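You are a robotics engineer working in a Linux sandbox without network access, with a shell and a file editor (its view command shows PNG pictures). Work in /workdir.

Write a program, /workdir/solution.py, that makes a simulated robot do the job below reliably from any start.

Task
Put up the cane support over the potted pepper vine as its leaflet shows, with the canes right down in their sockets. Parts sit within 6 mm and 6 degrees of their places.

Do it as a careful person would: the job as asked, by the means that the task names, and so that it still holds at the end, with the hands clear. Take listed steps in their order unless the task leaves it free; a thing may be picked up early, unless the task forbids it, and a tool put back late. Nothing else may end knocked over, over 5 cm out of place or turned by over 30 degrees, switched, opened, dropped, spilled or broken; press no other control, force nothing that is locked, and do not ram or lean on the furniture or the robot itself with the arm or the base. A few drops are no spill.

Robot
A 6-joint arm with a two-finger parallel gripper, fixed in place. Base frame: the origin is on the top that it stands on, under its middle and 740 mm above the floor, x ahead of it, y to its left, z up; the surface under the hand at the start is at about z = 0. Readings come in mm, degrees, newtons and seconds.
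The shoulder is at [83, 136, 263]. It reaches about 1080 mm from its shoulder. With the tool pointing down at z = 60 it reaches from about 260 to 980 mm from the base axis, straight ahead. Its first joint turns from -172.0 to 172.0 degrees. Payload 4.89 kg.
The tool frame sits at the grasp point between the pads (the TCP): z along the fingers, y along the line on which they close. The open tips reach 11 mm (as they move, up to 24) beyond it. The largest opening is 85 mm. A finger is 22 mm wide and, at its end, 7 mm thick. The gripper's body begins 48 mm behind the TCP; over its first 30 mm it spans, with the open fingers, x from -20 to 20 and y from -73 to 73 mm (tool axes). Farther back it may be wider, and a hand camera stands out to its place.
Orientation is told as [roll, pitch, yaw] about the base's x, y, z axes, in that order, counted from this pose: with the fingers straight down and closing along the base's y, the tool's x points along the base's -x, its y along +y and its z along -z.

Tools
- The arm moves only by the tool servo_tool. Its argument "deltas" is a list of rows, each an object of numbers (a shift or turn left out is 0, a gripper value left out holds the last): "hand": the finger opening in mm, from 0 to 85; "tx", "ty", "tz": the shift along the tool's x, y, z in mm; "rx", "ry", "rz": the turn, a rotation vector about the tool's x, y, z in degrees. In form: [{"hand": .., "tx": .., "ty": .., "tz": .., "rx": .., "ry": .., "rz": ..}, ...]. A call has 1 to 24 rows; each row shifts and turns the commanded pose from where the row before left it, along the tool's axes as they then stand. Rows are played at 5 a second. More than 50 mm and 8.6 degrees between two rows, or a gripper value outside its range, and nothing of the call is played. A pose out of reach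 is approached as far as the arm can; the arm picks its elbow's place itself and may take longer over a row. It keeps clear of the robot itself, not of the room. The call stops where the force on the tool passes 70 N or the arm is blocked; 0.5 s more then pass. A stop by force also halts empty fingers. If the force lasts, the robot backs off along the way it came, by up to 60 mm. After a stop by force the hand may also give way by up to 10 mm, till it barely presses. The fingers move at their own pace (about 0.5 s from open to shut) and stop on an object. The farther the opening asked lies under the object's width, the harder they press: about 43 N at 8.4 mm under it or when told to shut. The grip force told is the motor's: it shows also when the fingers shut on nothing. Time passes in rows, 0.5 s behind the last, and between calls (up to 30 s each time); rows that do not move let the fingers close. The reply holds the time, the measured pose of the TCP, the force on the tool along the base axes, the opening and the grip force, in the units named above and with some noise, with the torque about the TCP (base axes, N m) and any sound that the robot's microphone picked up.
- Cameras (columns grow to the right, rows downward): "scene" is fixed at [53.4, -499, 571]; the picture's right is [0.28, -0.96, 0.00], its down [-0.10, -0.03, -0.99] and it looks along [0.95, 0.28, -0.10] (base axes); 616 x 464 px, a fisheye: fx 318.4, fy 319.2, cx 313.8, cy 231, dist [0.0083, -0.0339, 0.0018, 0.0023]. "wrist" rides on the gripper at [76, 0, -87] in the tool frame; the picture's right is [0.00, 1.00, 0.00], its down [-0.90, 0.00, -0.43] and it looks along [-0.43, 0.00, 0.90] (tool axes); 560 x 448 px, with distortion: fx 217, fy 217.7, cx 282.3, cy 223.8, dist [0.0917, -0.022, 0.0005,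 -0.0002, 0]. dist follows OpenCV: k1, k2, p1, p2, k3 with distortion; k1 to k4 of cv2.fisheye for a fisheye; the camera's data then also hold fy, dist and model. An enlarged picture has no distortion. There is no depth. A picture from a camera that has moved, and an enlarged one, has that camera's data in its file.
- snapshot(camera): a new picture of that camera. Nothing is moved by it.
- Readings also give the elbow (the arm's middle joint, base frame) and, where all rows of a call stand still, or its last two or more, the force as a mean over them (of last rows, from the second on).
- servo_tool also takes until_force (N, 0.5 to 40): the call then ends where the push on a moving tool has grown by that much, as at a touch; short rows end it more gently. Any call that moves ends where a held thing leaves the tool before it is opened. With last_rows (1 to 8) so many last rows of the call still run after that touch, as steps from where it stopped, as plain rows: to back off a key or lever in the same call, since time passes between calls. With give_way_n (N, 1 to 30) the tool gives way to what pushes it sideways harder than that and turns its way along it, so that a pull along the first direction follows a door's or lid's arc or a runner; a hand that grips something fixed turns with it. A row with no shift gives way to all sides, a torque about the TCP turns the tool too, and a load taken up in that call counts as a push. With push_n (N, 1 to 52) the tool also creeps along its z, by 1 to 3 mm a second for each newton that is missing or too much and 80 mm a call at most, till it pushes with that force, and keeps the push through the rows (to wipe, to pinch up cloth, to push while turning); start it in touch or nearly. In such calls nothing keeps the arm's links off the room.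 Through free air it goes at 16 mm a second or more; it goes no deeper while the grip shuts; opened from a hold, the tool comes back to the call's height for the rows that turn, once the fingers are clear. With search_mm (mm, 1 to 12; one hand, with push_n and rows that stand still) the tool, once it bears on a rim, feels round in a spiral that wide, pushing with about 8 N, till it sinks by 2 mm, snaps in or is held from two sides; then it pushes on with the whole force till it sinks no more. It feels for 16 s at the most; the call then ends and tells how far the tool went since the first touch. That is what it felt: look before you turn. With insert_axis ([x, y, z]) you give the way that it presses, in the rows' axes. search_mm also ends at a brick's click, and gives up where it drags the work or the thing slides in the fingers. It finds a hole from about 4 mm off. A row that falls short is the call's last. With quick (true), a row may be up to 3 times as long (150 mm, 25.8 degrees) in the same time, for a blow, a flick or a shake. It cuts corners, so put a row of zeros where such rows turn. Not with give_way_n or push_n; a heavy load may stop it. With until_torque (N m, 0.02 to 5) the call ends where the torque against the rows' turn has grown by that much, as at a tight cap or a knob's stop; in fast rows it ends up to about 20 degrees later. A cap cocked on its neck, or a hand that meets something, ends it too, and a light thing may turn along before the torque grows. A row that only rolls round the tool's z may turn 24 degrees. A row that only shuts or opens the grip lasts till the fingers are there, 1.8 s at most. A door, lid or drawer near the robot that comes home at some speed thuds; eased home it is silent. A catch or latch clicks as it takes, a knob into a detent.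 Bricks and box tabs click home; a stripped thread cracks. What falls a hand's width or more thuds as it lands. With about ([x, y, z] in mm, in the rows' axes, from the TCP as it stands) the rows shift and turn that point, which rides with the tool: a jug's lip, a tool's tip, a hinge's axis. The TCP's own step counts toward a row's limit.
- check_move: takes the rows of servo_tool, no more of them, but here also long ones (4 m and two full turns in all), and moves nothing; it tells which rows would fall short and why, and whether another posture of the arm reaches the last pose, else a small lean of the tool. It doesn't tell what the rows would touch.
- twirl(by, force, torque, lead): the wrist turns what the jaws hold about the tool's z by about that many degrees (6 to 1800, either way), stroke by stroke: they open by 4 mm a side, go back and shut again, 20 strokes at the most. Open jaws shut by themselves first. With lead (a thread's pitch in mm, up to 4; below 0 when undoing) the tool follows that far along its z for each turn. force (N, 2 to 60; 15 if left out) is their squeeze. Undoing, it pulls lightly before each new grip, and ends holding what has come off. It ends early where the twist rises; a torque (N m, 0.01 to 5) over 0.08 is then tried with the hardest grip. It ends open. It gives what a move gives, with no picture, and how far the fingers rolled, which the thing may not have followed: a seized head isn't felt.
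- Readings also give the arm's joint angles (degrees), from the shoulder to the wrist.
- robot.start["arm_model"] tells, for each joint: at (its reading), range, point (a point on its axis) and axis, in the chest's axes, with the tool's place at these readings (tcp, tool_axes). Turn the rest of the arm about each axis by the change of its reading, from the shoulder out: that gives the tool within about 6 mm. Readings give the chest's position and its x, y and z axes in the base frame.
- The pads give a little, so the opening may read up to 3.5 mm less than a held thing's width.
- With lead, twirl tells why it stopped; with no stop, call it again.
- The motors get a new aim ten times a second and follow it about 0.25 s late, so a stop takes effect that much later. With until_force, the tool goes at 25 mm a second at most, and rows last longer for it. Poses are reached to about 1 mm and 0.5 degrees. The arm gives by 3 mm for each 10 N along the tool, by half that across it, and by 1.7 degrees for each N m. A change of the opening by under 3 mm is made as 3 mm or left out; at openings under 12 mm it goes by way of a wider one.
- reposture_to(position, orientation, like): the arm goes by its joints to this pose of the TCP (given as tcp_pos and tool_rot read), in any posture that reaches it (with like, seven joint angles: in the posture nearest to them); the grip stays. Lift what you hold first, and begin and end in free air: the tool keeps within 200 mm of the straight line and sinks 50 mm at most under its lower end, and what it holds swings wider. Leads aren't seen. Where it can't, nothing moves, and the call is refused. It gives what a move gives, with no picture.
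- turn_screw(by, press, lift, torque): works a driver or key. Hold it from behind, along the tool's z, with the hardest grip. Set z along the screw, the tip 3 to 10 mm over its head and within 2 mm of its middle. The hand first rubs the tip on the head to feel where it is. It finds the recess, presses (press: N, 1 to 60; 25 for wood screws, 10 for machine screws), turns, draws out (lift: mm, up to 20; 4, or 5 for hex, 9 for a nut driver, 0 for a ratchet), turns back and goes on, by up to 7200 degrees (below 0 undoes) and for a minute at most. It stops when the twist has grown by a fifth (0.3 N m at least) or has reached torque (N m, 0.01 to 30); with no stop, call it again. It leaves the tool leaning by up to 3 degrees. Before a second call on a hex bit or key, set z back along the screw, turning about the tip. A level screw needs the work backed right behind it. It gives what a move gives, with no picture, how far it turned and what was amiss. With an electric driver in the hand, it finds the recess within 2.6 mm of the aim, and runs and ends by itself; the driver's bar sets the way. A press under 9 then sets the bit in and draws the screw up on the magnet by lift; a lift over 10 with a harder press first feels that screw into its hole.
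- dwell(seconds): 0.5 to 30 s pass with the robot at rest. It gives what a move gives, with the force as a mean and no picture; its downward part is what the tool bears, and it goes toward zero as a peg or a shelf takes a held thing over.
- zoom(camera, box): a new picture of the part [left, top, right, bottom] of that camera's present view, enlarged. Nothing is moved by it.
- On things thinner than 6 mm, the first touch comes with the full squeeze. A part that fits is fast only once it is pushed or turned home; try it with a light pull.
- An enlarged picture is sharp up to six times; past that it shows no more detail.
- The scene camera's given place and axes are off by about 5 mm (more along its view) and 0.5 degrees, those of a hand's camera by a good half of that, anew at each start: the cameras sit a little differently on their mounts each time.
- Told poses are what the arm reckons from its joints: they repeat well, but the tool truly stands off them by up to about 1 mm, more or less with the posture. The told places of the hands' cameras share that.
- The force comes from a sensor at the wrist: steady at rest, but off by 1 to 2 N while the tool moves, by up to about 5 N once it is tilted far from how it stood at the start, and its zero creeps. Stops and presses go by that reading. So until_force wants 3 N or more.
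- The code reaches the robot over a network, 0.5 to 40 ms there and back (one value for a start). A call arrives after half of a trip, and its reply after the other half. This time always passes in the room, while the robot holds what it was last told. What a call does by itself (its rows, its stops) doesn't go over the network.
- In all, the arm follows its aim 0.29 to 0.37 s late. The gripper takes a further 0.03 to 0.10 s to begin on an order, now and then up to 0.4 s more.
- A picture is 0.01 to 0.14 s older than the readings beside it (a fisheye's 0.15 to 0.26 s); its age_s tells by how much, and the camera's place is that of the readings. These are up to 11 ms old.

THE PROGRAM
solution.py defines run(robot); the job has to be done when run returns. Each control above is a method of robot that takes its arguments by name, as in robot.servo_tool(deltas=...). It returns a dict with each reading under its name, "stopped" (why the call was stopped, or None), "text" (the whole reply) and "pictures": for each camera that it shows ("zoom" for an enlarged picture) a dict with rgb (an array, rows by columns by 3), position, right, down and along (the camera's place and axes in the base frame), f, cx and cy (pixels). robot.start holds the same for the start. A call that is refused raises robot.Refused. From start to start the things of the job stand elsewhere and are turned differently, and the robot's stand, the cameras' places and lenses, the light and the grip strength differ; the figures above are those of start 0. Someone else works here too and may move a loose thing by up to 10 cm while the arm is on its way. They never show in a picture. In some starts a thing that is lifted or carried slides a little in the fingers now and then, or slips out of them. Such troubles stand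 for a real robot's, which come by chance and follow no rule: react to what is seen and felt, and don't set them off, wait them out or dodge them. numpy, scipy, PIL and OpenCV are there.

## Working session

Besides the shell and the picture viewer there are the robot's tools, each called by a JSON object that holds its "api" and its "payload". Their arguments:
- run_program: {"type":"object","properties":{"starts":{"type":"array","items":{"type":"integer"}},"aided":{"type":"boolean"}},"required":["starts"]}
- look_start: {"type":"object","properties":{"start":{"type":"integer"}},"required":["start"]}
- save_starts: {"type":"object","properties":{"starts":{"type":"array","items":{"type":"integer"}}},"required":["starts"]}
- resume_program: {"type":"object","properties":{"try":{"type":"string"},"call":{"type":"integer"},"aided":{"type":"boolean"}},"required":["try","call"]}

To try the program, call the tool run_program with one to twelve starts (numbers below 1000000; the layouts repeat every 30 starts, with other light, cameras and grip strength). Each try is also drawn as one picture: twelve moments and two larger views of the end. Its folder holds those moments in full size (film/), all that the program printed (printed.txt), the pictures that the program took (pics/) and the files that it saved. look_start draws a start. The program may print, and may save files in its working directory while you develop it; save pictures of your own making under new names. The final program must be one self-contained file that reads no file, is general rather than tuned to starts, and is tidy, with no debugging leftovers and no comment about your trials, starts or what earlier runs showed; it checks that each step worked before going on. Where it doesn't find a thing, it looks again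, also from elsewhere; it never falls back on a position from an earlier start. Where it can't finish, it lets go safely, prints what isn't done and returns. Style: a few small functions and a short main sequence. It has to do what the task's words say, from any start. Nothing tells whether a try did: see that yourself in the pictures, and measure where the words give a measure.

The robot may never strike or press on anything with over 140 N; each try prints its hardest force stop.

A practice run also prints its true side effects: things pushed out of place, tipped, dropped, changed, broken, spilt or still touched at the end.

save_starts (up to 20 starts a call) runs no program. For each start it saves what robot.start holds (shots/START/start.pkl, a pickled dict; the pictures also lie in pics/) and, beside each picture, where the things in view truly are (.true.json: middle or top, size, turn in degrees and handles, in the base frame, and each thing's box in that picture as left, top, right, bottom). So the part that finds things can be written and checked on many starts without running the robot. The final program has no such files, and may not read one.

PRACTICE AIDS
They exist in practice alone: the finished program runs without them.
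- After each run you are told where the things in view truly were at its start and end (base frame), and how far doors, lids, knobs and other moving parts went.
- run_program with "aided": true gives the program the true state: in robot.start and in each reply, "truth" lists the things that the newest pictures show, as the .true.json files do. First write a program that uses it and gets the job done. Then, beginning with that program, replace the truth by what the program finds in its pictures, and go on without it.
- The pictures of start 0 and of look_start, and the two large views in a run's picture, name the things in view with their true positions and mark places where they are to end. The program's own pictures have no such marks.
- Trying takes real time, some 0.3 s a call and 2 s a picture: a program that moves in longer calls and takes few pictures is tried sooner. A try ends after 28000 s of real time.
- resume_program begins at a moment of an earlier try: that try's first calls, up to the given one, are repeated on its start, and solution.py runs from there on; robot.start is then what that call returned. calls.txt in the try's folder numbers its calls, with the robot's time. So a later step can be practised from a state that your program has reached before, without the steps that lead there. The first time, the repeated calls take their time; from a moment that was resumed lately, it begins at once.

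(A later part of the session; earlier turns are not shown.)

```bash
cd /workdir && cat src/e_job.py
```

```text
# ---------------------------------------------------------------- the job

FOUND = 0.62            # the least match at which a thing counts as seen
HIGH, CLEAR = 450, 340  # tool heights for looking about and for moving over everything
NEAT, GOOD_ENOUGH = 4, 5  # how far from its place a part may be measured, in mm or degrees
ATTEMPTS = 12
ON_REST = 15.5  # the height of a hoop's middle
LEVEL, FREE = (8, 8, 0, 0, 0, 0), (5, 5, 5, 5, 5, 0)  # how far off a rough pose may be
MOUNT_SLACK = (3, 3, 5, 0.6, 0.6, 0.6)


class Job:
    def __init__(self, robot):
        self.arm = Arm(robot)
        self.camera = Camera(self.arm)
        self.pot = None
        self.things = []    # what stands about on the table
        self.begun = []     # the number of each step, as often as it was begun
        self.fitted = []    # the numbers of the steps that are done
        self.askew = {}     # by step: parts that are on the pot, but not yet in their place
        self.held = None    # the part in the hand, with its pose in the tool frame
        self.grasp = None   # that pose as it was when the fingers shut
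        self.home = None    # where the held part can be put back
        self.misses = []    # tool poses at which the fingers got nothing

    # ---- keeping clear

    def solids(self, but=None):
        things = self.things + list(self.askew.values())
        things += [Thing(STEPS[k][0], self.seat(k)) for k in self.fitted]
        return FIXTURES + [(thing.pose @ own, size) for thing in things if thing is not but
                           for own, size in thing.kind.solids]

    def gaps(self, corners, balls, but=None):
        poses = [pose for a, b in zip(corners, corners[1:]) for pose in between(a, b, 30, 20)[1:]]
        solids = self.solids(but)
        return np.min([self.arm.gaps(pose, balls, solids) for pose in corners[:1] + poses], axis=0)

    def plan(self, goal, height, then=()):
        """A clear route to the goal, if there is one."""
        arm, balls = self.arm, hand_shape(self.arm.width)
        if self.held:
            own = self.held.kind.balls
            balls = np.r_[balls, np.c_[apply(self.held.pose, own[:, :3]), own[:, 3]]]
        top = max(height, CLEAR)
        for level, margin in ((height, 25), (top, 0), (top + 80, 0), (top + 160, 0)):
            route = arm.route(goal, level)
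            least = np.minimum(self.gaps(route[:1], balls) - 1, margin)
            if np.all(self.gaps(route, balls) > least) and arm.allows([*route, *then]):
                return route

    def cost(self, way, balls, height, but=None):
        """How awkward a way (tool poses, from the outside in) is: infinitely, if it isn't clear."""
        arm = self.arm
        if not all(map(arm.reaches, way)) or self.gaps(way[-1:], balls, but).min() < 0:
            return np.inf
        top = arm.raised(way[0], height)
        gaps = self.gaps([top, *way], balls, but)
        if gaps.min() < 0:
            return np.inf
        return (sum(np.exp(-gaps / 6) + 2 * np.exp(-gaps / 2))
                + sum(apart(way[-1], miss) < 12 for miss in self.misses)
                + max(CLEAR - top[2, 3], 0) / 200
                + abs(arm.joints(top)[5] - arm.joints(arm.aim)[5]) / 4000)

    def approach(self, choices, opening, height, but=None):
        """Goes to above the least awkward way, out of groups of ways with the best group first.

        Returns the way's last pose.
        """
        arm, balls = self.arm, hand_shape(opening)
        for ways in choices:
            costs = [self.cost(way, balls, height, but) for way in ways]
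            for k in np.argsort(costs)[:min(np.isfinite(costs).sum(), 20)]:
                route = self.plan(arm.raised(ways[k][0], height), height, ways[k])
                if route:
                    arm.move(*route)
                    return ways[k][-1]
        raise NoRoom("there is no room for the hand")

    # ---- finding things

    def look_round(self, spot, away, twists=(-120, 0, 120), lean=0, span=None):
        """Pictures of a spot with the fingers pointing at it from so far away, one for each twist
        that the hand can get to. They are enlarged to the span, if one is given."""
        arm, views = self.arm, []
        for twist in sorted(twists, reverse=bool(arm.joints(arm.aim)[5] > 0)):
            goal = arm.facing(spot, twist) @ turn(-lean * Y) @ shift(-away * Z)
            route = arm.reaches(goal) and self.plan(goal, min(goal[2, 3], CLEAR))
            if route:
                arm.move(*route)
                views.append(self.camera.look(spot, span))
        return views

    def look_closely(self, spot, span):
        """Enlarged pictures of a spot from all round, if possible aslant."""
        views = self.look_round(spot, 200, lean=25, span=span)
        return views if len(views) > 1 else views + self.look_round(spot, 200, span=span)

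    def find_pot(self):
        own, twist = bearing(self.arm.pose[:3, 3]), self.arm.joints(self.arm.pose)[5]
        for spot in 460 * heading(sorted(range(-60, 61, 30), key=lambda angle: abs(angle - own))):
            for twist in (twist, 120, 0, -120):
                for view in self.look_round(spot, HIGH, [twist]):
                    pose, score = locate([view], POT_RIM, grid(spot, 700, 5), 5, LEVEL)
                    if score > 0.8:
                        return pose
        raise Trouble("the pot isn't to be seen")

    def survey(self):
        """Finds the pot, measures the camera's mount on it, and finds everything around it."""
        camera, pose = self.camera, self.find_pot()
        high = self.look_round(pose[:3, 3], HIGH)
        if len(high) < 2:
            raise Trouble("the hand can't get over the pot")
        camera.white = np.nanmedian(np.concatenate([v.rgb[v.hidden == 0] for v in high]), axis=0)
        for view in high:
            view.balance()
        pose, _ = locate(high[-1:], POT_RIM, grid(pose[:3, 3], 130, 4), 4, LEVEL)
        low = self.look_round(apply(pose, 80 * Z), 135, span=230)
        told = camera.mount
        pose = refine(high + low, POT_RIM, pose, LEVEL, (10, 8, 6, 4), MOUNT_SLACK)
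        pose, = search(low or high, POT, grid(pose[:3, 3], 0, 1, spins(120, 2)), 1.6)
        pose = refine(high + low, POT, pose, (3, 3, 0, 0, 0, 3), (3, 2, 1.5, 1.5), MOUNT_SLACK)
        if min(match([view], POT_RIM, pose, 2)[0] for view in high + low) < 0.75:
            camera.mount = told
            raise Trouble("the pictures of the pot don't agree")
        self.pot = Thing(POT, pose)
        self.things = [self.pot]
        self.take_stock(high)

    def known(self, *kinds):
        return [thing for thing in self.things if thing.kind in kinds]

    def take_stock(self, views):
        """Adds the things that these pictures show and that aren't known yet."""
        middle = self.pot.pose[:3, 3]
        wanted = [kind for k, (kind, _) in enumerate(STEPS) if k not in [*self.fitted, *self.askew]]

        def add(kind, poses, step, slack, least=FOUND):
            if not self.known(kind):
                pose, score = locate(views, kind, poses, step, slack)
                if score > least:
                    self.things.append(Thing(kind, pose))

        for view in views:
            view.blank(apply(self.pot.pose, RIM[:, 0] * [1.03, 1.03, 1]))
            view.balance()
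        poses = grid(middle, 600, 25, spins(360, 8))
        facing_pot = np.einsum("nk,nk->n", poses[:, :3, 3] - middle, poses[:, :3, 1]) > 150
        add(LEAFLET, poses[facing_pot], 25, (30, 30, 0, 0, 0, 6), 0.35)
        add(HOLDER, grid(middle + 22.5 * Z, 500, 12, spins(180, 10)), 12, (10, 10, 0, 0, 0, 6))
        for holder in self.known(HOLDER):
            slots = [holder.pose @ shift([0, y, 97.5]) for y in (-65, 0, 65)]
            self.things = [thing for thing in self.things if thing.kind is not CANE] + [
                Thing(CANE, slot) for slot in slots if match(views, CANE_TOP, slot) > 0.3]
        for kind, z in ((LARGE, ON_REST), (SMALL, ON_REST), (CAP, 16.5)):
            if kind in wanted:
                add(kind, grid(middle + z * Z, 500, 4), 4, LEVEL)
        below = views[0].tool[:3, 3] * [1, 1, 0]
        for kind in {*wanted} - {thing.kind for thing in self.things}:
            if kind is CANE:
                leans = resting(CANE, range(-88, -55, 9), 4)
                for holder in self.known(HOLDER):
                    add(FALLEN_CANE, grid(apply(holder.pose, 22.5 * Z), 150, 8, leans), 8, FREE, 0.7)
                add(FALLEN_CANE, grid(below, 420, 12, leans), 8, FREE, 0.7)
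            if kind in RESTS:
                add(kind, grid(below, 520, 8, resting(kind, range(6, 80, 12), 20)), 8, FREE, 0.7)
        for kind, rest in RESTS.items():
            for hoop in self.known(kind):
                add(rest, grid(hoop.pose[:3, 3] * [1, 1, 0], 0, 1, spins(180, 3)), 2, (2, 2, 0, 0, 0, 3), 0.3)

    def find(self, kind):
        """The loose part of this kind that is nearest to the pot. Looks for one if none is known."""
        kinds = (CANE, FALLEN_CANE) if kind is CANE else (kind,)
        for offset in (200 * X, 200 * Y, -200 * X, -200 * Y):
            if not self.known(*kinds):
                views = self.look_round(self.pot.pose[:3, 3] + offset, HIGH)
                if views:
                    self.follow(views, self.pot)
                    self.take_stock(views)
        if not self.known(*kinds):
            raise Trouble(f"no {kind.name} is to be seen")
        part = min(self.known(*kinds), key=lambda part: apart(part.pose, self.pot.pose))
        if part.kind in (LARGE, SMALL, FALLEN_CANE):
            self.examine(part)
        return part

    def examine(self, part):
        """Measures from near by how a part lies that may not be level."""
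        kind, spot = part.kind, part.pose[:3, 3]
        up, span = (X, 300) if kind is FALLEN_CANE else (Z, 200)
        views = self.look_closely(spot, span)
        if not views:
            return
        leans = [turn(rotvec(part.pose)) @ lean for lean in tilts(*[range(-24, 25, 8)] * 2)]
        poses = np.concatenate([grid(spot + z * Z, 16, 4, leans) for z in range(-16, 17, 4)])
        pose, score = locate(views, kind, poses, 4, FREE)
        self.note = score, len(views)
        if score > 0.5:
            part.pose = pose
        for z in (kind.balls[0, 3], ON_REST):
            flat = aligned(part.pose, shift([*part.pose[:2, 3], z]), up)
            if astray(part.pose, flat) < 4:
                part.pose = refine(views, kind, flat, np.r_[8 * (1 - up), 3 * up])
        for rest in self.known(RESTS.get(kind)):
            rest.pose = refine(views, rest.kind, rest.pose, (5, 5, 0, 0, 0, 4))

    def follow(self, views, thing):
        """Brings a standing thing's pose up to date, also if it was moved. True if it is seen."""
        kind, old = thing.kind, thing.pose
        if kind in (CANE, FALLEN_CANE):
            return match(views, CANE_TOP if kind is CANE else kind, old)[0] > 0.3
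        shape = POT_RIM if kind is POT else kind
        slack = (5, 5, 0, 0, 0, 2 * (kind in (POT, HOLDER)))
        pose = refine(views, kind, old, slack, (5, 3, 2, 2))
        if match(views, shape, pose)[0] < FOUND:
            step, yaws = (12, range(-40, 41, 10)) if kind is HOLDER else (4, [0])
            turns = [turn(rotvec(old) + yaw * Z) for yaw in yaws]
            pose, score = locate(views, shape, grid(old[:3, 3], 130, step, turns), step, slack)
            if score < 0.75:
                return match(views, shape, old)[0] > 0.35  # if it is only partly hidden
            if kind is POT:
                pose, = search(views, POT, [pose @ turn(yaw * Z) for yaw in range(-58, 60, 2)], 1.6)
                pose = refine(views, POT, pose, slack, (3, 2, 2))
            print(kind.name, "moved", (pose - old)[:3, 3])
        thing.pose = pose
        riders = {POT: self.askew.values(), HOLDER: self.known(CANE)}.get(kind, ())
        for rider in riders:
            rider.pose = pose @ inv(old) @ rider.pose
        return True

    def check(self, views, thing):
        """Follows the thing and its neighbours. Returns how far it moved, or they by a third."""
        near = {t: t.pose for t in self.known(POT, HOLDER, LARGE, SMALL, CAP)
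                if apart(t.pose, thing.pose) < 250 and t is not thing}
        before = thing.pose
        for other in near:
            self.follow(views, other)
        if thing in self.things and not self.follow(views, thing):
            raise Trouble(f"the {thing.kind.name} isn't where it was")
        return max([apart(thing.pose, before)] + [apart(t.pose, old) / 3 for t, old in near.items()])

    # ---- handling

    def seat(self, step):
        return self.pot.pose @ STEPS[step][1]

    def get_ready(self, part):
        """Brings the open fingers to 70 mm before the part. Returns the grip that they face."""
        arm, kind = self.arm, part.kind
        for _ in range(4):
            choices = [[[part.pose @ grip @ shift(-70 * Z), part.pose @ grip] for grip in grips]
                       for grips in kind.grips]
            grip = inv(part.pose) @ self.approach(choices, kind.openings[0], CLEAR, part)
            arm.grip(kind.openings[0])
            if self.check([self.camera.look()], part) < 8:
                arm.move(part.pose @ grip @ shift(-70 * Z))
                if self.check([self.camera.look()], part) < 4:
                    return grip
        raise Trouble(f"the {kind.name} doesn't stay where it is")

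    def pick(self, part, lift):
        arm, kind = self.arm, part.kind
        grip = self.get_ready(part)
        arm.move(part.pose @ grip @ shift(-40 * Z))
        arm.play([part.pose @ grip], 4, until_force=5)
        if apart(arm.pose, part.pose @ grip) < 4:
            arm.grip(max(kind.openings[1] - 10, 0))
            arm.settle()
        if abs(arm.width - kind.openings[1]) > 4:
            arm.grip(kind.openings[0])
            arm.move(arm.aim @ shift(-70 * Z), step=15)
            self.misses.append(part.pose @ grip)
            raise Trouble(f"the fingers missed the {kind.name}")
        arm.grip(0)
        self.things = [thing for thing in self.things if thing is not part]
        end = DOWN if grip[2, 2] > 0 else np.eye(4)  # the end that is held counts as the top
        self.grasp, self.home = aligned(DOWN, inv(grip) @ end), part.pose @ end
        by_end = kind is FALLEN_CANE and abs(grip[2, 2]) > 0.7
        self.held = Thing(CANE if by_end else kind, self.grasp)
        for rest in self.known(RESTS.get(kind)):
            self.home = rest.pose @ shift(ON_REST * Z)
        outward = unit((part.pose - self.pot.pose)[:3, 3] * [1, 1, 0])
        slant = 0.6 * (part.pose[2, 3] < 8)  # from the table, it may lie under the pot's rim
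        arm.move(shift(lift * (Z + slant * outward)) @ arm.aim, step=15)
        if by_end:  # so that its far end doesn't swing round against the arm
            arm.move(aligned(arm.aim, upright([*arm.aim[:2, 3], CLEAR], 0)))

    def fetch(self, kind):
        """Gets a part of this kind into the hand, in a grip in which it can be fitted."""
        for _ in range(3):
            if not self.held:
                self.pick(self.find(kind), 60)
            if self.held.kind is kind:
                return
            self.lay_across_holder()
        raise Trouble("the fallen cane can't be taken by its end")

    def lay_across_holder(self):
        """Lays the held cane down with its ends free, so that there is room to take one."""
        def cost(home):
            grips = home @ FALLEN_CANE.grips[0]
            return min(self.cost([grip @ shift(-70 * Z), grip], balls, CLEAR) for grip in grips)

        balls = hand_shape(FALLEN_CANE.openings[0])
        for holder in self.known(HOLDER):
            self.home = min((holder.pose @ shift([0, y, 27]) @ turn(yaw * Z) @ turn(-90 * Y)
                             for y, yaw in product((-60, 0, 60), range(0, 180, 15))), key=cost)
        self.put_back()
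        self.get_bearings()

    def inspect_grip(self, view):
        """Measures how the part sits in the fingers."""
        kind, tool = self.held.kind, self.arm.pose
        own, poses = shift(-kind.pivot * Z) @ self.grasp, shift(kind.pivot * Z) @ kind.sway
        shape = Kind(kind.name, placed(own, kind.outline))
        if kind is CANE:
            tip = view.first_edge((poses @ own @ [-4.5, 0, -115, 1])[:, :3])
            pose = tool @ (shift(kind.pivot * Z) if tip is None else poses[tip])
            slack = (0, 0.5, 0, 1, 0, 0)
        else:
            pose, slack = search([view], shape, tool @ poses, 2)[0], (1.5, 0.5, 1.5, 3, 3, 0.5)
        pose = refine([view], shape, pose, slack)
        self.held.pose = inv(tool) @ pose @ own
        self.note = match([view], shape, pose, 2)[0]

    def over(self, seat, height):
        """The tool pose that has the held part at that height over the seat."""
        return aligned(self.arm.aim @ self.held.pose, seat @ shift(height * Z)) @ inv(self.held.pose)

    def carry(self, step):
        """Brings the held part to hover over its seat."""
        arm, kind = self.arm, self.held.kind
        for _ in range(4):
            seat = self.seat(step)
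            tools = [seat @ spin @ inv(self.held.pose) for spin in spins(360, 5)]
            if kind is CANE:
                tools = [tool for tool in tools if angle_between(tool[:3, 1], -seat[:3, 1]) < 28]
            ways = [[shift(kind.hover * seat[:3, 2]) @ tool, tool, tool @ shift(-50 * Z), tool]
                    for tool in tools]
            tool = self.approach([ways], kind.openings[2], CLEAR + 165 * (kind is CANE))
            view = self.camera.look()
            if self.check([view], self.pot) < 8:
                self.inspect_grip(view)
                if astray(self.over(seat, 0), tool) < 15:
                    break
        for allowed in (4, 4, 6):
            arm.move(self.over(self.seat(step), kind.hover))
            view = self.camera.look(apply(self.pot.pose, 80 * Z), 240 if kind is CANE else None)
            self.check([view], self.pot)
            self.inspect_grip(view)
            if astray(arm.pose, self.over(self.seat(step), kind.hover)) < allowed:
                return
        raise Trouble(f"the {kind.name} can't be lined up")

    def set_down(self, seat, height):
        """Lowers the held part by touch from that height, and lets go if it got to the seat."""
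        arm, kind = self.arm, self.held.kind
        beyond, force = kind.press
        start = self.over(seat, height)
        arm.move(start, step=20)
        near = min(kind.lead, height)
        touched = arm.play([self.over(seat, near)], 4, until_force=force)
        if not touched:
            arm.settle()  # takes out the drift of the way so far
            touched = arm.play([self.over(seat, near - 4), self.over(seat, -beyond)], 4,
                               until_force=force)
        short = (inv(seat) @ arm.pose @ self.held.pose)[2, 3]
        if short > 15 or not (touched or kind in RESTS):  # a hoop yields before it is felt
            if kind is CANE and short > 45:  # on the socket's rim, which tells how far it has slid
                self.grasp = self.grasp @ shift((SOCKET_DEPTH - short) * Z)
            arm.move(start, step=15)
            raise Trouble(f"the {kind.name} didn't come to rest in its place ({short:.0f} mm)")
        self.let_go()

    def let_go(self):
        self.arm.grip(self.held.kind.openings[2])
        self.held = None
        self.arm.move(self.arm.aim @ shift(-50 * Z), step=15)
        self.arm.move(self.arm.raised(self.arm.aim, CLEAR))
        self.arm.grip(85)

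    def review(self):
        """Measures the parts on the pot from all round, and sorts out those not in their place."""
        views = self.look_closely(apply(self.pot.pose, 150 * Z), 260)
        if len(views) < 2 or not self.follow(views, self.pot):
            raise Trouble("the pot can't be seen from two sides")
        self.fitted, self.askew = [], {}
        for step in sorted(set(self.begun), reverse=True):
            kind, seat = STEPS[step][0], self.seat(step)
            if kind is CANE:
                pose, score = seat, match(views, CANE_TOP, seat)[0] + 0.15
            else:
                pose, score = locate(views, kind, seat @ ASKEW, 3, FREE)
            self.seen.append((step, pose, score))
            if score < 0.45:
                continue
            worth_redoing = step == max(self.begun) and self.begun.count(step) < 3
            if astray(pose, seat) < (NEAT if worth_redoing else GOOD_ENOUGH):
                self.fitted.append(step)
            else:
                self.askew[step] = Thing(kind, pose)
            for view in views * (kind is CAP):
                view.blank(apply(pose, 1.08 * CAP.outline[:, 0]))
                view.balance()

    def fit(self, step):
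        """One step of the leaflet."""
        kind = STEPS[step][0]
        self.begun.append(step)
        if step in self.askew:
            self.pick(self.askew[step], 15)
            del self.askew[step]
            self.inspect_grip(self.camera.look())
            self.set_down(self.seat(step), 15)
        else:
            self.fetch(kind)
            try:
                self.carry(step)
            except NoRoom:  # not in this grip
                self.put_back()
                raise
            self.set_down(self.seat(step), kind.hover)
        self.fitted.append(step)
        self.review()
        if min(self.to_do(), default=len(STEPS)) <= step:
            raise Trouble(f"the {STEPS[self.to_do()[0]][0].name} isn't seen in its place")

    def to_do(self):
        return [step for step in range(len(STEPS)) if step not in self.fitted]

    def get_bearings(self):
        """Finds out what is in the hand, on the pot and on the table."""
        self.arm.settle()
        if self.arm.width < 4:
            self.held = None
        if not self.pot:
            self.survey()
        elif not self.held:
            self.arm.move(self.arm.raised(self.arm.aim, CLEAR))
            self.arm.grip(85)
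            views = self.look_round(self.pot.pose[:3, 3], HIGH)
            if not views or not self.follow(views, self.pot):
                raise Trouble("the pot isn't to be seen")
            self.review()
            self.things = [t for t in self.things if not isinstance(t.kind, Part) and t.kind is not HOLDER]
            self.take_stock(views)

    def put_back(self):
        """Sets the held part down by touch at its home, or from as near as the hand can get."""
        arm, kind = self.arm, self.held.kind
        self.inspect_grip(self.camera.look())
        tools = [self.home @ spin @ inv(self.held.pose) for spin in spins(360, 15)]
        choices = [[[shift((z + 50) * Z) @ tool, shift(z * Z) @ tool] for tool in tools]
                   for z in (0, 3, 10, 25, 50)]
        nearby = arm.pose[2, 3] < 100 and kind in RESTS
        height = 100 if nearby else CLEAR + 165 * (kind is CANE)
        tool = self.approach(choices, kind.openings[2], height)
        arm.move(shift(50 * Z) @ tool)
        arm.play([shift(-2 * Z) @ tool], 4, until_force=5)
        self.let_go()

    def withdraw(self):
        """Gives back what is still in the hand, and takes the hand well clear."""
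        arm = self.arm
        if self.held:
            with suppress(NoRoom):
                self.put_back()
        if self.held:  # there is no way to its home, so it goes down by touch where it is
            arm.play([shift(-arm.aim[2, 3] * Z) @ arm.aim], 4, until_force=5)
            self.let_go()
        arm.move(arm.raised(arm.aim, HIGH))

    seen = []


def run(robot):
    job = Job(robot)
    troubles = []
    for _ in range(ATTEMPTS):
        try:
            job.get_bearings()
            while job.to_do():
                job.fit(job.to_do()[0])
            break
        except (Trouble, robot.Refused) as trouble:
            print(f"Trouble: {trouble}.")
            troubles.append((job.to_do(), str(trouble)))
            if troubles[-4:].count(troubles[-1]) == 4:
                break
    try:
        job.withdraw()
    except (Trouble, robot.Refused) as trouble:
        print(f"The hand isn't clear: {trouble}.")
    left = [STEPS[step][0].name for step in job.to_do()]
    print(f"Not in place: {', '.join(left)}." if left else "The cane support is up.")
```

```bash
cd /workdir && cat src/a_core.py src/b_arm.py
```

```text
"""Puts up the cane support over the pepper vine: three canes, large hoop, small hoop, cap.

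Lengths are in mm, angles in degrees, poses are 4 x 4 matrices in the base frame.
"""
from contextlib import suppress
from dataclasses import dataclass, replace
from itertools import product

import cv2
import numpy as np
from scipy.ndimage import gaussian_filter1d, median_filter
from scipy.spatial.distance import cdist
from scipy.spatial.transform import Rotation

X, Y, Z = np.eye(3)
inv = np.linalg.inv


class Trouble(Exception):
    """A step didn't go as it should."""


class NoRoom(Trouble):
    """The hand can't get to where it is needed."""


# ---------------------------------------------------------------- geometry

def unit(v):
    return v / (np.linalg.norm(v, axis=-1, keepdims=True) + 1e-12)


def heading(angle):
    angle = np.radians(angle)
    return np.stack([np.cos(angle), np.sin(angle), 0 * angle], -1)


def bearing(v):
    return np.degrees(np.arctan2(v[1], v[0]))


def angle_between(a, b):
    return np.degrees(np.arccos(np.clip(unit(a) @ unit(b), -1, 1)))


def shift(v):
    pose = np.eye(4)
    pose[:3, 3] = v
    return pose


def turn(rotvec):
    pose = np.eye(4)
    pose[:3, :3] = Rotation.from_rotvec(rotvec, degrees=True).as_matrix()
    return pose


def rotvec(pose):
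    return Rotation.from_matrix(pose[:3, :3]).as_rotvec(degrees=True)


def apply(pose, points):
    return np.asarray(points, float) @ pose[:3, :3].T + pose[:3, 3]


def apart(a, b):
    return np.linalg.norm(a[:3, 3] - b[:3, 3])


def astray(a, b):
    """The greater of the distance between two poses and the angle between their z axes."""
    return max(apart(a, b), angle_between(a[:3, 2], b[:3, 2]))


DOWN = turn(180 * Y)  # the tool's axes with the fingers straight down
MIN_BEND = 20  # of the elbow


def upright(position, yaw):
    return shift(position) @ turn(yaw * Z) @ DOWN


def beads(start, end, radius):
    """Balls (x, y, z, radius) that fill a rounded bar."""
    count = int(np.linalg.norm(np.subtract(end, start)) / radius) + 2
    return np.c_[np.linspace(start, end, count), np.full(count, radius)]


def distance(solid, points):
    """From a box (pose, 3 half sizes) or a cylinder (pose, radius and half height)."""
    pose, size = solid
    local = np.abs((points - pose[:3, 3]) @ pose[:3, :3])
    if len(size) == 2:
        local = np.c_[np.hypot(local[:, 0], local[:, 1]), local[:, 2]]
    local -= size
    return np.linalg.norm(np.maximum(local, 0), axis=1) + np.minimum(local.max(1), 0)


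def between(a, b, step, angle):
    """Poses along the straight way from a to b, at most that step and that angle apart."""
    spin = rotvec(inv(a) @ b)
    count = int(max(apart(a, b) / step, np.linalg.norm(spin) / angle)) + 2
    return [shift(t * (b - a)[:3, 3]) @ a @ turn(t * spin) for t in np.linspace(0, 1, count)]


def aligned(pose, to, own=Z):
    """The pose brought to the other's place, and one of its own axes to the other's z axis, with
    as little turning as need be."""
    old, new = pose[:3, :3] @ own, to[:3, 2]
    turned = turn(unit(np.cross(old, new)) * angle_between(old, new)) @ pose
    turned[:3, 3] = to[:3, 3]
    return turned


def tilts(about_x, about_y):
    return [turn([x, y, 0]) for x, y in product(about_x, about_y)]


def spins(span, step):
    return [turn(angle * Z) for angle in np.arange(0, span, step)]


# ---------------------------------------------------------------- the arm

def rows_along(poses):
    steps = [inv(a) @ b for a, b in zip(poses, poses[1:])]
    return [dict(zip(("tx", "ty", "tz", "rx", "ry", "rz"), np.r_[s[:3, 3], rotvec(s)].tolist()))
            for s in steps]


class Arm:
    """Moves the tool and knows where the arm's links are."""

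    def __init__(self, robot):
        self.robot = robot
        self.read(robot.start)
        self.aim = self.pose
        model = robot.start["arm_model"]
        point = np.array(model["point"]) + robot.start["chest position"]
        self.hub = point[0]
        self.sideways = (point - self.hub) @ model["axis"][1]
        self.upper = np.linalg.norm(np.cross(point[3] - point[1], model["axis"][1]))
        self.fore = np.linalg.norm(point[4] - point[3])
        self.wrist = (point[5] - point[6]) @ model["axis"][5]
        self.hand = (np.array(model["tcp"]) - model["point"][5]) @ model["axis"][6]
        self.limits = np.delete(model["range"], 2, axis=0) + [4, -4]

    def read(self, reply):
        self.width = reply["width"]
        spin = Rotation.from_euler("xyz", reply["tool_rot"], degrees=True)
        self.pose = shift(reply["tcp_pos"]) @ turn(spin.as_rotvec(degrees=True)) @ DOWN
        stopped = reply["stopped"] or reply.get("out of reach, approached as far as the arm can")
        if stopped:
            self.aim = self.pose
        return stopped

    def joints(self, pose):
        """The joint angles for a tool pose; out of reach, the arm is stretched toward it."""
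        last = pose[:3, 3] - self.hand * pose[:3, 2] - self.hub
        span = max(np.hypot(*last[:2]), self.sideways[6])
        q1 = bearing(last) - np.degrees(np.arcsin(self.sideways[6] / span))
        ahead, side = heading(q1), heading(q1 + 90)
        link = unit(np.cross(pose[:3, 2], side))
        out, up = (last - self.wrist * link) @ np.c_[ahead, Z]
        a, b, c = self.upper, self.fore, np.hypot(out, up)
        q3, at_shoulder = np.degrees(np.arccos(np.clip(
            [(c * c - a * a - b * b) / (2 * a * b), (a * a + c * c - b * b) / (2 * a * c)], -1, 1)))
        q2 = np.degrees(np.arctan2(out, up)) - at_shoulder
        q4 = q2 + q3 + np.degrees(np.arctan2(link[2], link @ ahead))
        q6 = np.degrees(np.arctan2(link @ pose[:3, 1], -link @ pose[:3, 0]))
        return np.array([q1, q2, q3, q4, angle_between(pose[:3, 2], side), q6])

    def posture(self, q):
        """The tool pose at these joint angles, and the line that the links follow."""
        ahead, side = heading(q[0]), heading(q[0] + 90)
        upper, fore, link = (heading(a) @ [Z, ahead, side]
                             for a in (q[1], q[1] + q[2], q[1] + q[2] + 90 - q[3]))
        shoulder = self.hub + self.sideways[1] * side
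        elbow = self.hub + self.sideways[3] * side + self.upper * upper
        first = elbow + self.fore * fore
        middle = first + (self.sideways[5] - self.sideways[4]) * side
        last = middle + self.wrist * link
        z = heading(q[4]) @ [side, np.cross(side, link), link]
        x = heading(q[5]) @ [-link, np.cross(link, z), z]
        pose = shift(last + self.hand * z)
        pose[:3, :3] = np.c_[x, np.cross(z, x), z]
        return pose, [self.hub - 90 * Z, self.hub, shoulder, shoulder + self.upper * upper,
                      elbow, first, middle, last]

    def reaches(self, pose):
        q = self.joints(pose)
        return q[2] > MIN_BEND and np.all((self.limits[:, 0] < q) & (q < self.limits[:, 1]))

    def raised(self, pose, height):
        """The pose taken straight up toward that height, as far as the arm reaches."""
        while pose[2, 3] < height - 1:
            higher = shift(min(10, height - pose[2, 3]) * Z) @ pose
            if self.joints(higher)[2] < MIN_BEND:
                break
            pose = higher
        return pose

    def facing(self, position, twist=0):
        """Fingers down at this place, with the last joint at that angle."""
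        return upright(position, self.joints(upright(position, 0))[0] - twist)

    def play(self, corners, step=45, **guard):
        """Goes through the poses in straight lines. Returns why it stopped, if it did."""
        poses = [self.aim]
        for corner in corners:
            poses += between(poses[-1], corner, step, 8)[1:]
        self.aim, rows = poses[-1], rows_along(poses)
        for first in range(0, len(rows), 24):
            stopped = self.read(self.robot.servo_tool(deltas=rows[first:first + 24], **guard))
            if stopped:
                return stopped

    def allows(self, corners):
        """Whether the robot itself would follow these poses."""
        picks = np.unique(np.linspace(0, len(corners) - 1, 24).round().astype(int))
        rows = rows_along([self.aim] + [corners[k] for k in picks])
        return "would fall short" not in self.robot.check_move(deltas=rows)

    def move(self, *corners, step=45):
        stopped = self.play(corners, step)
        if stopped:
            raise Trouble(f"a move fell short ({stopped.split(';')[0]})")

    def route(self, goal, height):
        """Up to that height, across by the joints, and down to the goal."""
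        ends = self.raised(self.aim, height), self.raised(goal, height)
        start, end = map(self.joints, ends)
        way = np.linalg.norm(ends[1][:3, 3] - ends[0][:3, 3])
        count = int(max(way / 38, np.abs(end - start)[[0, 5]].sum() / 7)) + 2
        across = [self.posture(q)[0] for q in np.linspace(start, end, count)[1:-1]]
        return [ends[0], *across, ends[1], goal]

    def gaps(self, pose, balls, solids):
        """How far the hand (as balls) and the links stay from each solid, and from each other."""
        line = self.posture(self.joints(pose))[1]
        links = [beads(a, b, 60) for a, b in zip(line, line[1:])]
        hand, inner = np.c_[apply(pose, balls[:, :3]), balls[:, 3]], np.concatenate(links[:-2])
        body = np.concatenate([hand, *links])
        return [(distance(solid, body[:, :3]) - body[:, 3]).min() for solid in solids] + [
            (cdist(hand[:, :3], inner[:, :3]) - hand[:, 3:] - inner[:, 3]).min()]

    def grip(self, opening):
        self.read(self.robot.servo_tool(deltas=[{"hand": float(opening)}]))

    def settle(self):
        self.read(self.robot.dwell(seconds=0.5))
        self.aim = self.pose
```

```bash
cd /workdir && cat src/c_model.py src/d_see.py
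```

```text
# ---------------------------------------------------------------- shapes of the things

# What sets a thing off from its ground: a layer of the picture, and the least step in it.
CLAY, TIMBER, WOOD, SLEEVE = (0, .15), (0, .08), (1, .12), (2, .15)
PAPER, BAMBOO, RATTAN = (3, .1), (4, .1), (5, .12)


def edge(points, face, other_face, looks, radius=0):
    """Outline rows: points on an edge and the normals of its two faces, or a tube's axis."""
    points, a, b, rest = np.broadcast_arrays(points, face, other_face, [radius, *looks])
    return np.r_[np.stack([points, a, b, rest], 1), np.stack([points, b, a, rest], 1)]


def ring(radius, z, looks, end=1, wall=(1, 0), tube=0, count=24):
    """A round edge between an end face (up or down) and a wall (normal: outward, upward)."""
    out = heading(np.arange(count) * 360 / count)
    return edge(radius * out + z * Z, end * Z, wall[0] * out + wall[1] * Z, looks, tube)


def block(size, looks, count=6):
    """The edges of a box with these half sizes."""
    rows = []
    for k, i, j in product(range(3), (-1, 1), (-1, 1)):
        along, a, b = np.roll(np.eye(3), k, axis=0) * [[1], [i], [j]]
        ticks = np.linspace(-0.8, 0.8, int(count * size @ along / max(size)) + 2)
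        rows.append(edge((a + b + np.outer(ticks, along)) * size, a, b, looks))
    return np.concatenate(rows)


def placed(pose, outline):
    moved = outline.copy()
    moved[:, :3] = outline[:, :3] @ pose[:3, :3].T
    moved[:, 0] += pose[:3, 3]
    return moved


@dataclass(eq=False)
class Kind:
    name: str
    outline: np.ndarray
    solids: list = ()


@dataclass(eq=False)
class Part(Kind):
    balls: np.ndarray = None  # its shape while it is carried
    grips: list = None        # tool poses in its own frame, in groups with the best first
    openings: tuple = None    # of the fingers: to take it, on it, and to let it go
    pivot: float = 0          # how far beyond the TCP the pads pinch it
    sway: list = None         # how it may turn about that point, or slide
    hover: float = 0          # from how far above its seat it is lowered by touch
    lead: float = 20          # and how far above it is lined up for the last time
    press: tuple = None       # how far past its seat it is aimed, and the force that ends it


@dataclass(eq=False)
class Thing:
    kind: Kind
    pose: np.ndarray


def hoop_kind(name, radius, hover):
    """Pinched by its wall, with the hand leaning outward to stay off the canes. Off the bare
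    table it can only be nipped, with the fingers upright."""
    grips = [[spin @ shift(radius * X) @ turn(lean * Y) @ upright(depth * Z, side)
              for spin in spins(360, 7.5) for lean in leans for side in (-90, 90)]
             for leans, depth in (((23, 36), 18), ((0,), 21))]
    sway = [shift(z * Z) @ tilt for z in range(-15, 4, 3)
            for tilt in tilts(np.arange(-40, 41, 2.5), range(-16, 17, 4))]
    return Part(name, ring(radius, 0, RATTAN, tube=3.5, count=36), [(np.eye(4), (radius + 3.5, 3.5))],
                balls=np.c_[radius * heading(np.arange(0, 360, 15)), np.full(24, 3.5)],
                grips=grips, openings=(19, 8.5, 17), pivot=18, sway=sway, hover=hover, press=(1.5, 4))


def rest_kind(name, spread, length):
    bars, size = [shift([x, 0, 6]) for x in (-spread, spread)], np.array([4.5, length, 6])
    return Kind(name, np.concatenate([placed(bar, block(size, WOOD)) for bar in bars]),
                [(bar, size + [1, 1, 0]) for bar in bars])


SOCKETS = [turn(120 * k * Z) @ shift([50.5, 0, 85.2]) @ turn(-12 * Y) for k in range(3)]
SOCKET_DEPTH = 56.5
MOUTH = np.r_[ring(10.4, 0, SLEEVE, wall=(0.2, -1), count=16)[:16],
              ring(7.2, 0, SLEEVE, wall=(-0.2, -1), count=16)[:16]]
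RIM = ring(92, 80, CLAY, count=48)[:48]
SLANT = shift(-96 * Y) @ turn(-27 * X) @ shift(148 * Z)

POT_RIM = Kind("pot", RIM[::2])
POT = Kind("pot", np.concatenate([RIM] + [placed(s, MOUTH) for s in SOCKETS]),
           [(shift(42 * Z), (93, 42)), (shift(125 * Z), (20, 42))])
CANE = Part("cane", edge(np.linspace(-105 * Z, 45 * Z, 10), X, Y, WOOD, 4.5), [(np.eye(4), (4.5, 115))],
            balls=beads(-110 * Z, 110 * Z, 4.5),
            grips=[[spin @ upright(105 * Z, 0) for spin in spins(360, 15)]], openings=(36, 9, 17),
            pivot=5, sway=tilts([0], np.arange(-20, 20, 0.125)), hover=SOCKET_DEPTH + 125,
            lead=SOCKET_DEPTH + 15, press=(8, 8))
CANE_TOP = Kind("cane", edge(np.linspace(-45 * Z, 105 * Z, 12), X, Y, BAMBOO, 4.5))
# A fallen cane, with x upward. It is taken by an end that stands free, else nipped crosswise.
FALLEN_CANE = replace(
    CANE, openings=(24, 9, 17), sway=[np.eye(4)],
    outline=np.r_[edge(np.linspace(-105 * Z, 105 * Z, 12), X, Y, BAMBOO, 4.5),
                  ring(4.5, 115, BAMBOO, count=6), ring(4.5, -115, BAMBOO, -1, count=6)],
    grips=[[turn(end * X) @ shift([-depth, 0, z]) @ turn(lean * Y) @ upright([11, 0, 24.2], 180)
            for end, z, lean in product((0, 180), places, leans)]
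           for depth, places, leans in ((17, [85], (12, 26, 36)), (4, range(-90, 121, 15), [90]),
                                        (4, [105], (70, 55)))])
LARGE = hoop_kind("large hoop", 47.5, 150)
SMALL = hoop_kind("small hoop", 34.5, 90)
CAP = Part("cap", np.r_[ring(22, 16.5, CLAY, wall=(1, 0.4)), ring(29.5, -16.5, CLAY, -1),
                        ring(29.5, -8.5, CLAY, wall=(1, -1), count=12)], [(np.eye(4), (30, 16.5))],
           balls=np.c_[15 * heading(np.arange(0, 360, 45)), np.full(8, 15)],
           grips=[[spin @ shift(-12.7 * Z) @ turn(lean * Y) @ upright([-0.3 * lean, 0, 18.3], 0)
                   for spin in spins(360, step) for lean in leans]
                  for step, leans in ((15, (0, -20, 20)), (7.5, range(-28, 29, 7)))],
           openings=(85, 58, 79), pivot=14, hover=50, press=(8, 5),
           sway=[shift([x, 0, z]) for x, z in product(range(-12, 13, 3), range(0, 16, 3))])
HOLDER = Kind("holder", block(np.array([30, 95, 22.5]), TIMBER), [(np.eye(4), (33, 98, 24))])
LEAFLET = Kind("leaflet", placed(SLANT, block(np.array([210, 1, 148]), PAPER)),
               [(SLANT @ shift(30 * Y), (225, 42, 165)),
                (shift(200 * Y), (2000, 110, 2000))])  # the wall behind it
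RESTS = {LARGE: rest_kind("large rest", 22, 58), SMALL: rest_kind("small rest", 16, 45)}
FIXTURES = [(shift(-500 * Z), (5000, 500)),            # the table
            (shift([22, -48, 50]), (138, 172, 52)),    # the robot's plinth
            (shift([-75, -168, 0]), (28, 2000))]       # and its mast

# The leaflet's steps: each part, and where its middle belongs in the pot's frame.
STEPS = [(CANE, socket @ shift((115 - SOCKET_DEPTH) * Z)) for socket in SOCKETS] + [
    (LARGE, shift(130.5 * Z)), (SMALL, shift(189.5 * Z)), (CAP, shift(243.5 * Z))]

# How a part may sit over its seat.
ASKEW = [shift(z * Z) @ lean for z in range(0, 60, 3) for lean in tilts(*[range(-24, 25, 6)] * 2)]


def resting(part, slopes, step):
    """How a part may lie or lean with its lowest point on the table."""
    leans = [spin @ turn(slope * Y) for slope in slopes for spin in spins(360, step)]
    return [shift((part.balls[0, 3] - apply(lean, part.balls[:, :3])[:, 2].min()) * Z) @ lean
            for lean in leans]


def hand_shape(opening):
    """The gripper and its camera as balls in the tool frame."""
    h = opening / 2
    tip = np.sqrt(57.2 ** 2 - (h - 5) ** 2) - 33
    knuckle, bend, hinge = [h + 9.5, tip - 45], [h + 29.5, tip - 50], [58 + h / 3, -65 - h / 2]
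    finger = np.concatenate(
        [beads([x, h + 3.5, tip - 34], [x, h + 3.5, tip - 3.5], 3.5) for x in (-7.5, 0, 7.5)]
        + [beads([x, *knuckle], [x, 13, -79], 6) for x in (-13, 0, 13)]
        + [beads([0, *a], [0, *b], 7.5) for a, b in (([h + 7, tip - 13], knuckle), (knuckle, bend),
                                                     (bend, hinge), (hinge, [32, -85]))])
    return np.r_[finger, finger * [1, -1, 1, 1], beads([0, -15, -71], [0, 15, -71], 20),
                 beads([-42, 0, -103], [85, 0, -101], 21), beads(-125 * Z, -200 * Z, 42)]


# ---------------------------------------------------------------- seeing

class Camera:
    """The wrist camera: where it sits on the tool, and how it renders the table's colour."""

    def __init__(self, arm):
        self.arm = arm
        told = arm.robot.start["pictures"]["wrist"]
        axes = Rotation.from_matrix(np.c_[told["right"], told["down"], told["along"]])
        self.mount = inv(arm.pose) @ shift(told["position"]) @ turn(axes.as_rotvec(degrees=True))
        self.lens, self.white = told, None

    def look(self, at=None, span=None):
        """A whole picture, or an enlarged one of so many mm around a point."""
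        robot, lens = self.arm.robot, self.lens
        self.arm.settle()
        if span is None:
            return View(self, robot.snapshot(camera="wrist")["pictures"]["wrist"])
        point = apply(inv(self.arm.pose @ self.mount), at)
        size = np.array(lens["rgb"].shape[1::-1])
        half = size / 2 * np.clip(span * lens["f"] / point[2] / size[1], 1 / 6, 1)
        middle = np.clip(lens["f"] * point[:2] / point[2] + [lens["cx"], lens["cy"]],
                         half, size - half)
        box = np.r_[np.ceil(middle - half), middle + half].astype(int).tolist()
        return View(self, robot.zoom(camera="wrist", box=box)["pictures"]["zoom"])


class View:
    """One picture, undistorted and split into colours, with the gripper blanked out."""

    def __init__(self, camera, picture):
        self.camera, self.tool, self.f = camera, camera.arm.pose, picture["f"]
        self.matrix = np.array([[self.f, 0, picture["cx"]],
                                [0, picture.get("fy", self.f), picture["cy"]], [0, 0, 1]])
        rgb = cv2.GaussianBlur(picture["rgb"].astype(np.float32), (0, 0), 0.6)
        if "dist" in picture:
            maps = cv2.initUndistortRectifyMap(self.matrix, picture["dist"], None, self.matrix,
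                                               rgb.shape[1::-1], cv2.CV_32FC1)
            rgb = cv2.remap(rgb, *maps, cv2.INTER_LINEAR, borderValue=(np.nan,) * 3)
        self.rgb, self.hidden = rgb, np.zeros(rgb.shape[:2], np.uint8)
        corners = np.array(list(product((-1.1, 1.1), repeat=3)))
        for ball in hand_shape(camera.arm.width):
            self.blank(apply(self.tool, ball[:3] + ball[3] * corners))
        if camera.white is None:
            camera.white = np.nanmedian(rgb[self.hidden == 0], axis=0)
        self.balance()

    def blank(self, points):
        """Marks what lies behind the hull of these points as hidden."""
        points = apply(inv(self.tool @ self.camera.mount), points)
        if points[:, 2].min() > 10:
            cv2.fillConvexPoly(self.hidden, cv2.convexHull(self.pixels(points).astype(np.int32)), 1)

    def balance(self):
        r, g, b = (self.rgb / self.camera.white).transpose(2, 0, 1)
        yellow = (g - b - 2 * np.maximum(np.abs(r - 1.11 * g) - 0.05 * g, 0)) / (g + 0.2)
        brown = np.minimum(2 * (r - g), r - b) / (r + 0.2)
        layers = np.maximum([r - g, r - b, r, b - r, yellow, brown], 0)
        layers[:, self.hidden > 0] = np.nan
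        layers[:, [0, -1]] = np.nan
        self.layers = np.concatenate(layers).astype(np.float32)

    def pixels(self, points):
        uvw = points @ self.matrix.T.astype(points.dtype)
        return uvw[..., :2] / np.maximum(uvw[..., 2:], 1)

    def sample(self, layer, points):
        height, width = self.hidden.shape
        uv = np.clip(self.pixels(points), (-1, 0), (width, height - 1)).astype(np.float32)
        uv[..., 1] += layer * height
        return cv2.remap(self.layers, uv, None, cv2.INTER_LINEAR, borderValue=np.nan)

    def first_edge(self, points, reach=10):
        """At which of a row of points (in the tool frame) the colour first changes for good."""
        uv = self.pixels(apply(inv(self.camera.mount), points)).astype(np.float32)
        colour = cv2.remap(self.rgb / self.camera.white, uv[None], None, cv2.INTER_LINEAR,
                           borderValue=(np.nan,) * 3)[0]
        shown = np.flatnonzero(np.isfinite(colour).all(1))
        colour = median_filter(colour[shown], (2 * reach + 1, 1), mode="mirror")
        before, after = colour[:-reach], colour[reach:]
        step, level, hue = np.linalg.norm([after - before, before, unit(after) - unit(before)], axis=2)
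        jumps = np.flatnonzero(step + 3 * hue * level > 0.5 * level)
        if len(jumps):
            change = (np.diff(colour[jumps[0]:][:reach + 6], axis=0) ** 2).sum(1)
            return shown[jumps[0] + round(np.average(np.arange(len(change)) + 0.5, weights=change))]

    def silhouette(self, outline, poses):
        """For each pose: the outline's points and outward directions in the camera's frame,
        and which of them lie on the silhouette."""
        local = (inv(self.tool @ self.camera.mount) @ poses).astype(np.float32)
        outline = outline.astype(np.float32)
        points, a, b = (outline[:, k] @ local[:, :3, :3].transpose(0, 2, 1) for k in range(3))
        points += local[:, None, :3, 3]
        toward_a, toward_b = (np.einsum("...k,...k", points, n) for n in (a, b))
        out, radius = unit(a * toward_b[..., None] - b * toward_a[..., None]), outline[:, 3, 0]
        return points + radius[:, None] * out, out, (radius > 0) | (toward_a < 0) & (toward_b > 0)


def match(views, kind, poses, gap=3.0):
    """How much of the outline shows at each of the poses, from -1 to 1."""
    total = seen = due = 0
    _, layer, least = kind.outline[:, 3].T
    for view in views:
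        points, out, shown = view.silhouette(kind.outline, np.reshape(poses, (-1, 4, 4)))
        step = view.sample(layer, points - gap * out) - view.sample(layer, points + gap * out)
        due += shown.sum(1)
        shown &= np.isfinite(step)
        seen += shown.sum(1)
        total += np.where(shown, np.clip(step / least, -1, 1), 0).sum(1)
    return total / np.maximum(seen, 0.6 * due + 1)


def grid(around, reach, step, turns=(np.eye(4),)):
    """Poses spread over a level disc around a point, in each of the turns."""
    ticks = np.arange(-(reach // step), reach // step + 1) * step
    places = np.array([(x, y, 0) for x, y in product(ticks, ticks) if np.hypot(x, y) <= reach])
    poses = np.repeat(np.array(turns, np.float32), len(places), axis=0)
    poses[:, :3, 3] += np.tile(places + around, (len(turns), 1))
    return poses


def search(views, kind, poses, gap=3.0, count=1, spacing=25):
    """The best matching few of the poses."""
    poses = np.asarray(poses)
    scores = np.concatenate([match(views, kind, poses[k:k + 2000], gap)
                             for k in range(0, len(poses), 2000)])
    best = []
    for _ in range(count):
        best.append(poses[scores.argmax()].astype(float))
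        scores[np.linalg.norm(poses[:, :3, 3] - best[-1][:3, 3], axis=1) < spacing] = -1
    return best


def misses(view, kind, pose, window):
    """How far outward the picture's edges lie from the outline, and what would move them."""
    points, out, shown = (a[0] for a in view.silhouette(kind.outline, pose[None]))
    points, out = points[shown].astype(float), out[shown].astype(float)
    _, layer, least = kind.outline[shown, 3].T
    pixel = np.linalg.norm(points, axis=1) / view.f
    ticks = np.linspace(-1, 1, 41)
    offsets = ticks * np.maximum(window, 2.5 * pixel)[:, None]
    if not len(points):
        return np.empty((0, 14))
    profile = view.sample(layer[:, None], points[:, None] + offsets[..., None] * out[:, None])
    fall = np.nan_to_num(-gaussian_filter1d(profile, 2, order=1, mode="nearest"))
    peak = 1 + (fall * (1 - 0.5 * ticks ** 2))[:, 1:-1].argmax(1)
    near = np.where(np.abs(np.arange(41) - peak[:, None]) <= 6, np.maximum(fall, 0), 0)
    miss = (near ** 2 * offsets).sum(1) / ((near ** 2).sum(1) + 1e-12)
    good = (near.sum(1) > 0.6 * least) & np.isfinite(profile[:, 8:-8]).all(1)
    back = inv(pose) @ view.tool @ view.camera.mount
    own_points, own_out = apply(back, points), out @ back[:3, :3].T
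    return np.c_[own_out, np.radians(np.cross(own_points, own_out)),
                 -out, -np.radians(np.cross(points, out)), miss, 0.3 + 0.6 * pixel][good]


def refine(views, kind, pose, slack, windows=(6, 4, 3, 2, 2), mount_slack=(0,) * 6):
    """Fits the pose, and if asked the camera's mount, to the edges in the pictures.

    slack: how far the pose may well be off along and about its own axes.
    """
    slack, total, camera = np.r_[slack, mount_slack], np.zeros(12), views[0].camera
    for window in windows:
        rows = np.concatenate([misses(view, kind, pose, window) for view in views])
        effect, miss, noise = rows[:, :12] * slack, rows[:, 12], rows[:, 13]
        step = np.zeros(12)
        for spread in (1, 0.5, 0.25, 0.12):
            left = (miss - effect @ step) / np.maximum(noise, spread * window)
            weight = effect.T / noise ** 2 / (1 + left ** 2)
            step = np.linalg.solve(weight @ effect + np.eye(12), weight @ miss - total)
        total += step
        step *= slack
        pose = pose @ shift(step[:3]) @ turn(step[3:6])
        camera.mount = camera.mount @ shift(step[6:9]) @ turn(step[9:])
    return pose


def locate(views, kind, poses, step, slack, tries=3):
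    """The pose that fits best, out of the likeliest few on a grid of that step, and its match."""
    windows = np.geomspace(1.5 * step, 2, 5)
    found = [refine(views, kind, pose, slack, windows)
             for pose in search(views, kind, poses, max(3, 0.8 * step), tries, 2.5 * step)]
    pose = refine(views, kind, found[match(views, kind, found).argmax()], slack, (3, 2, 2))
    return pose, match(views, kind, pose)[0]
```

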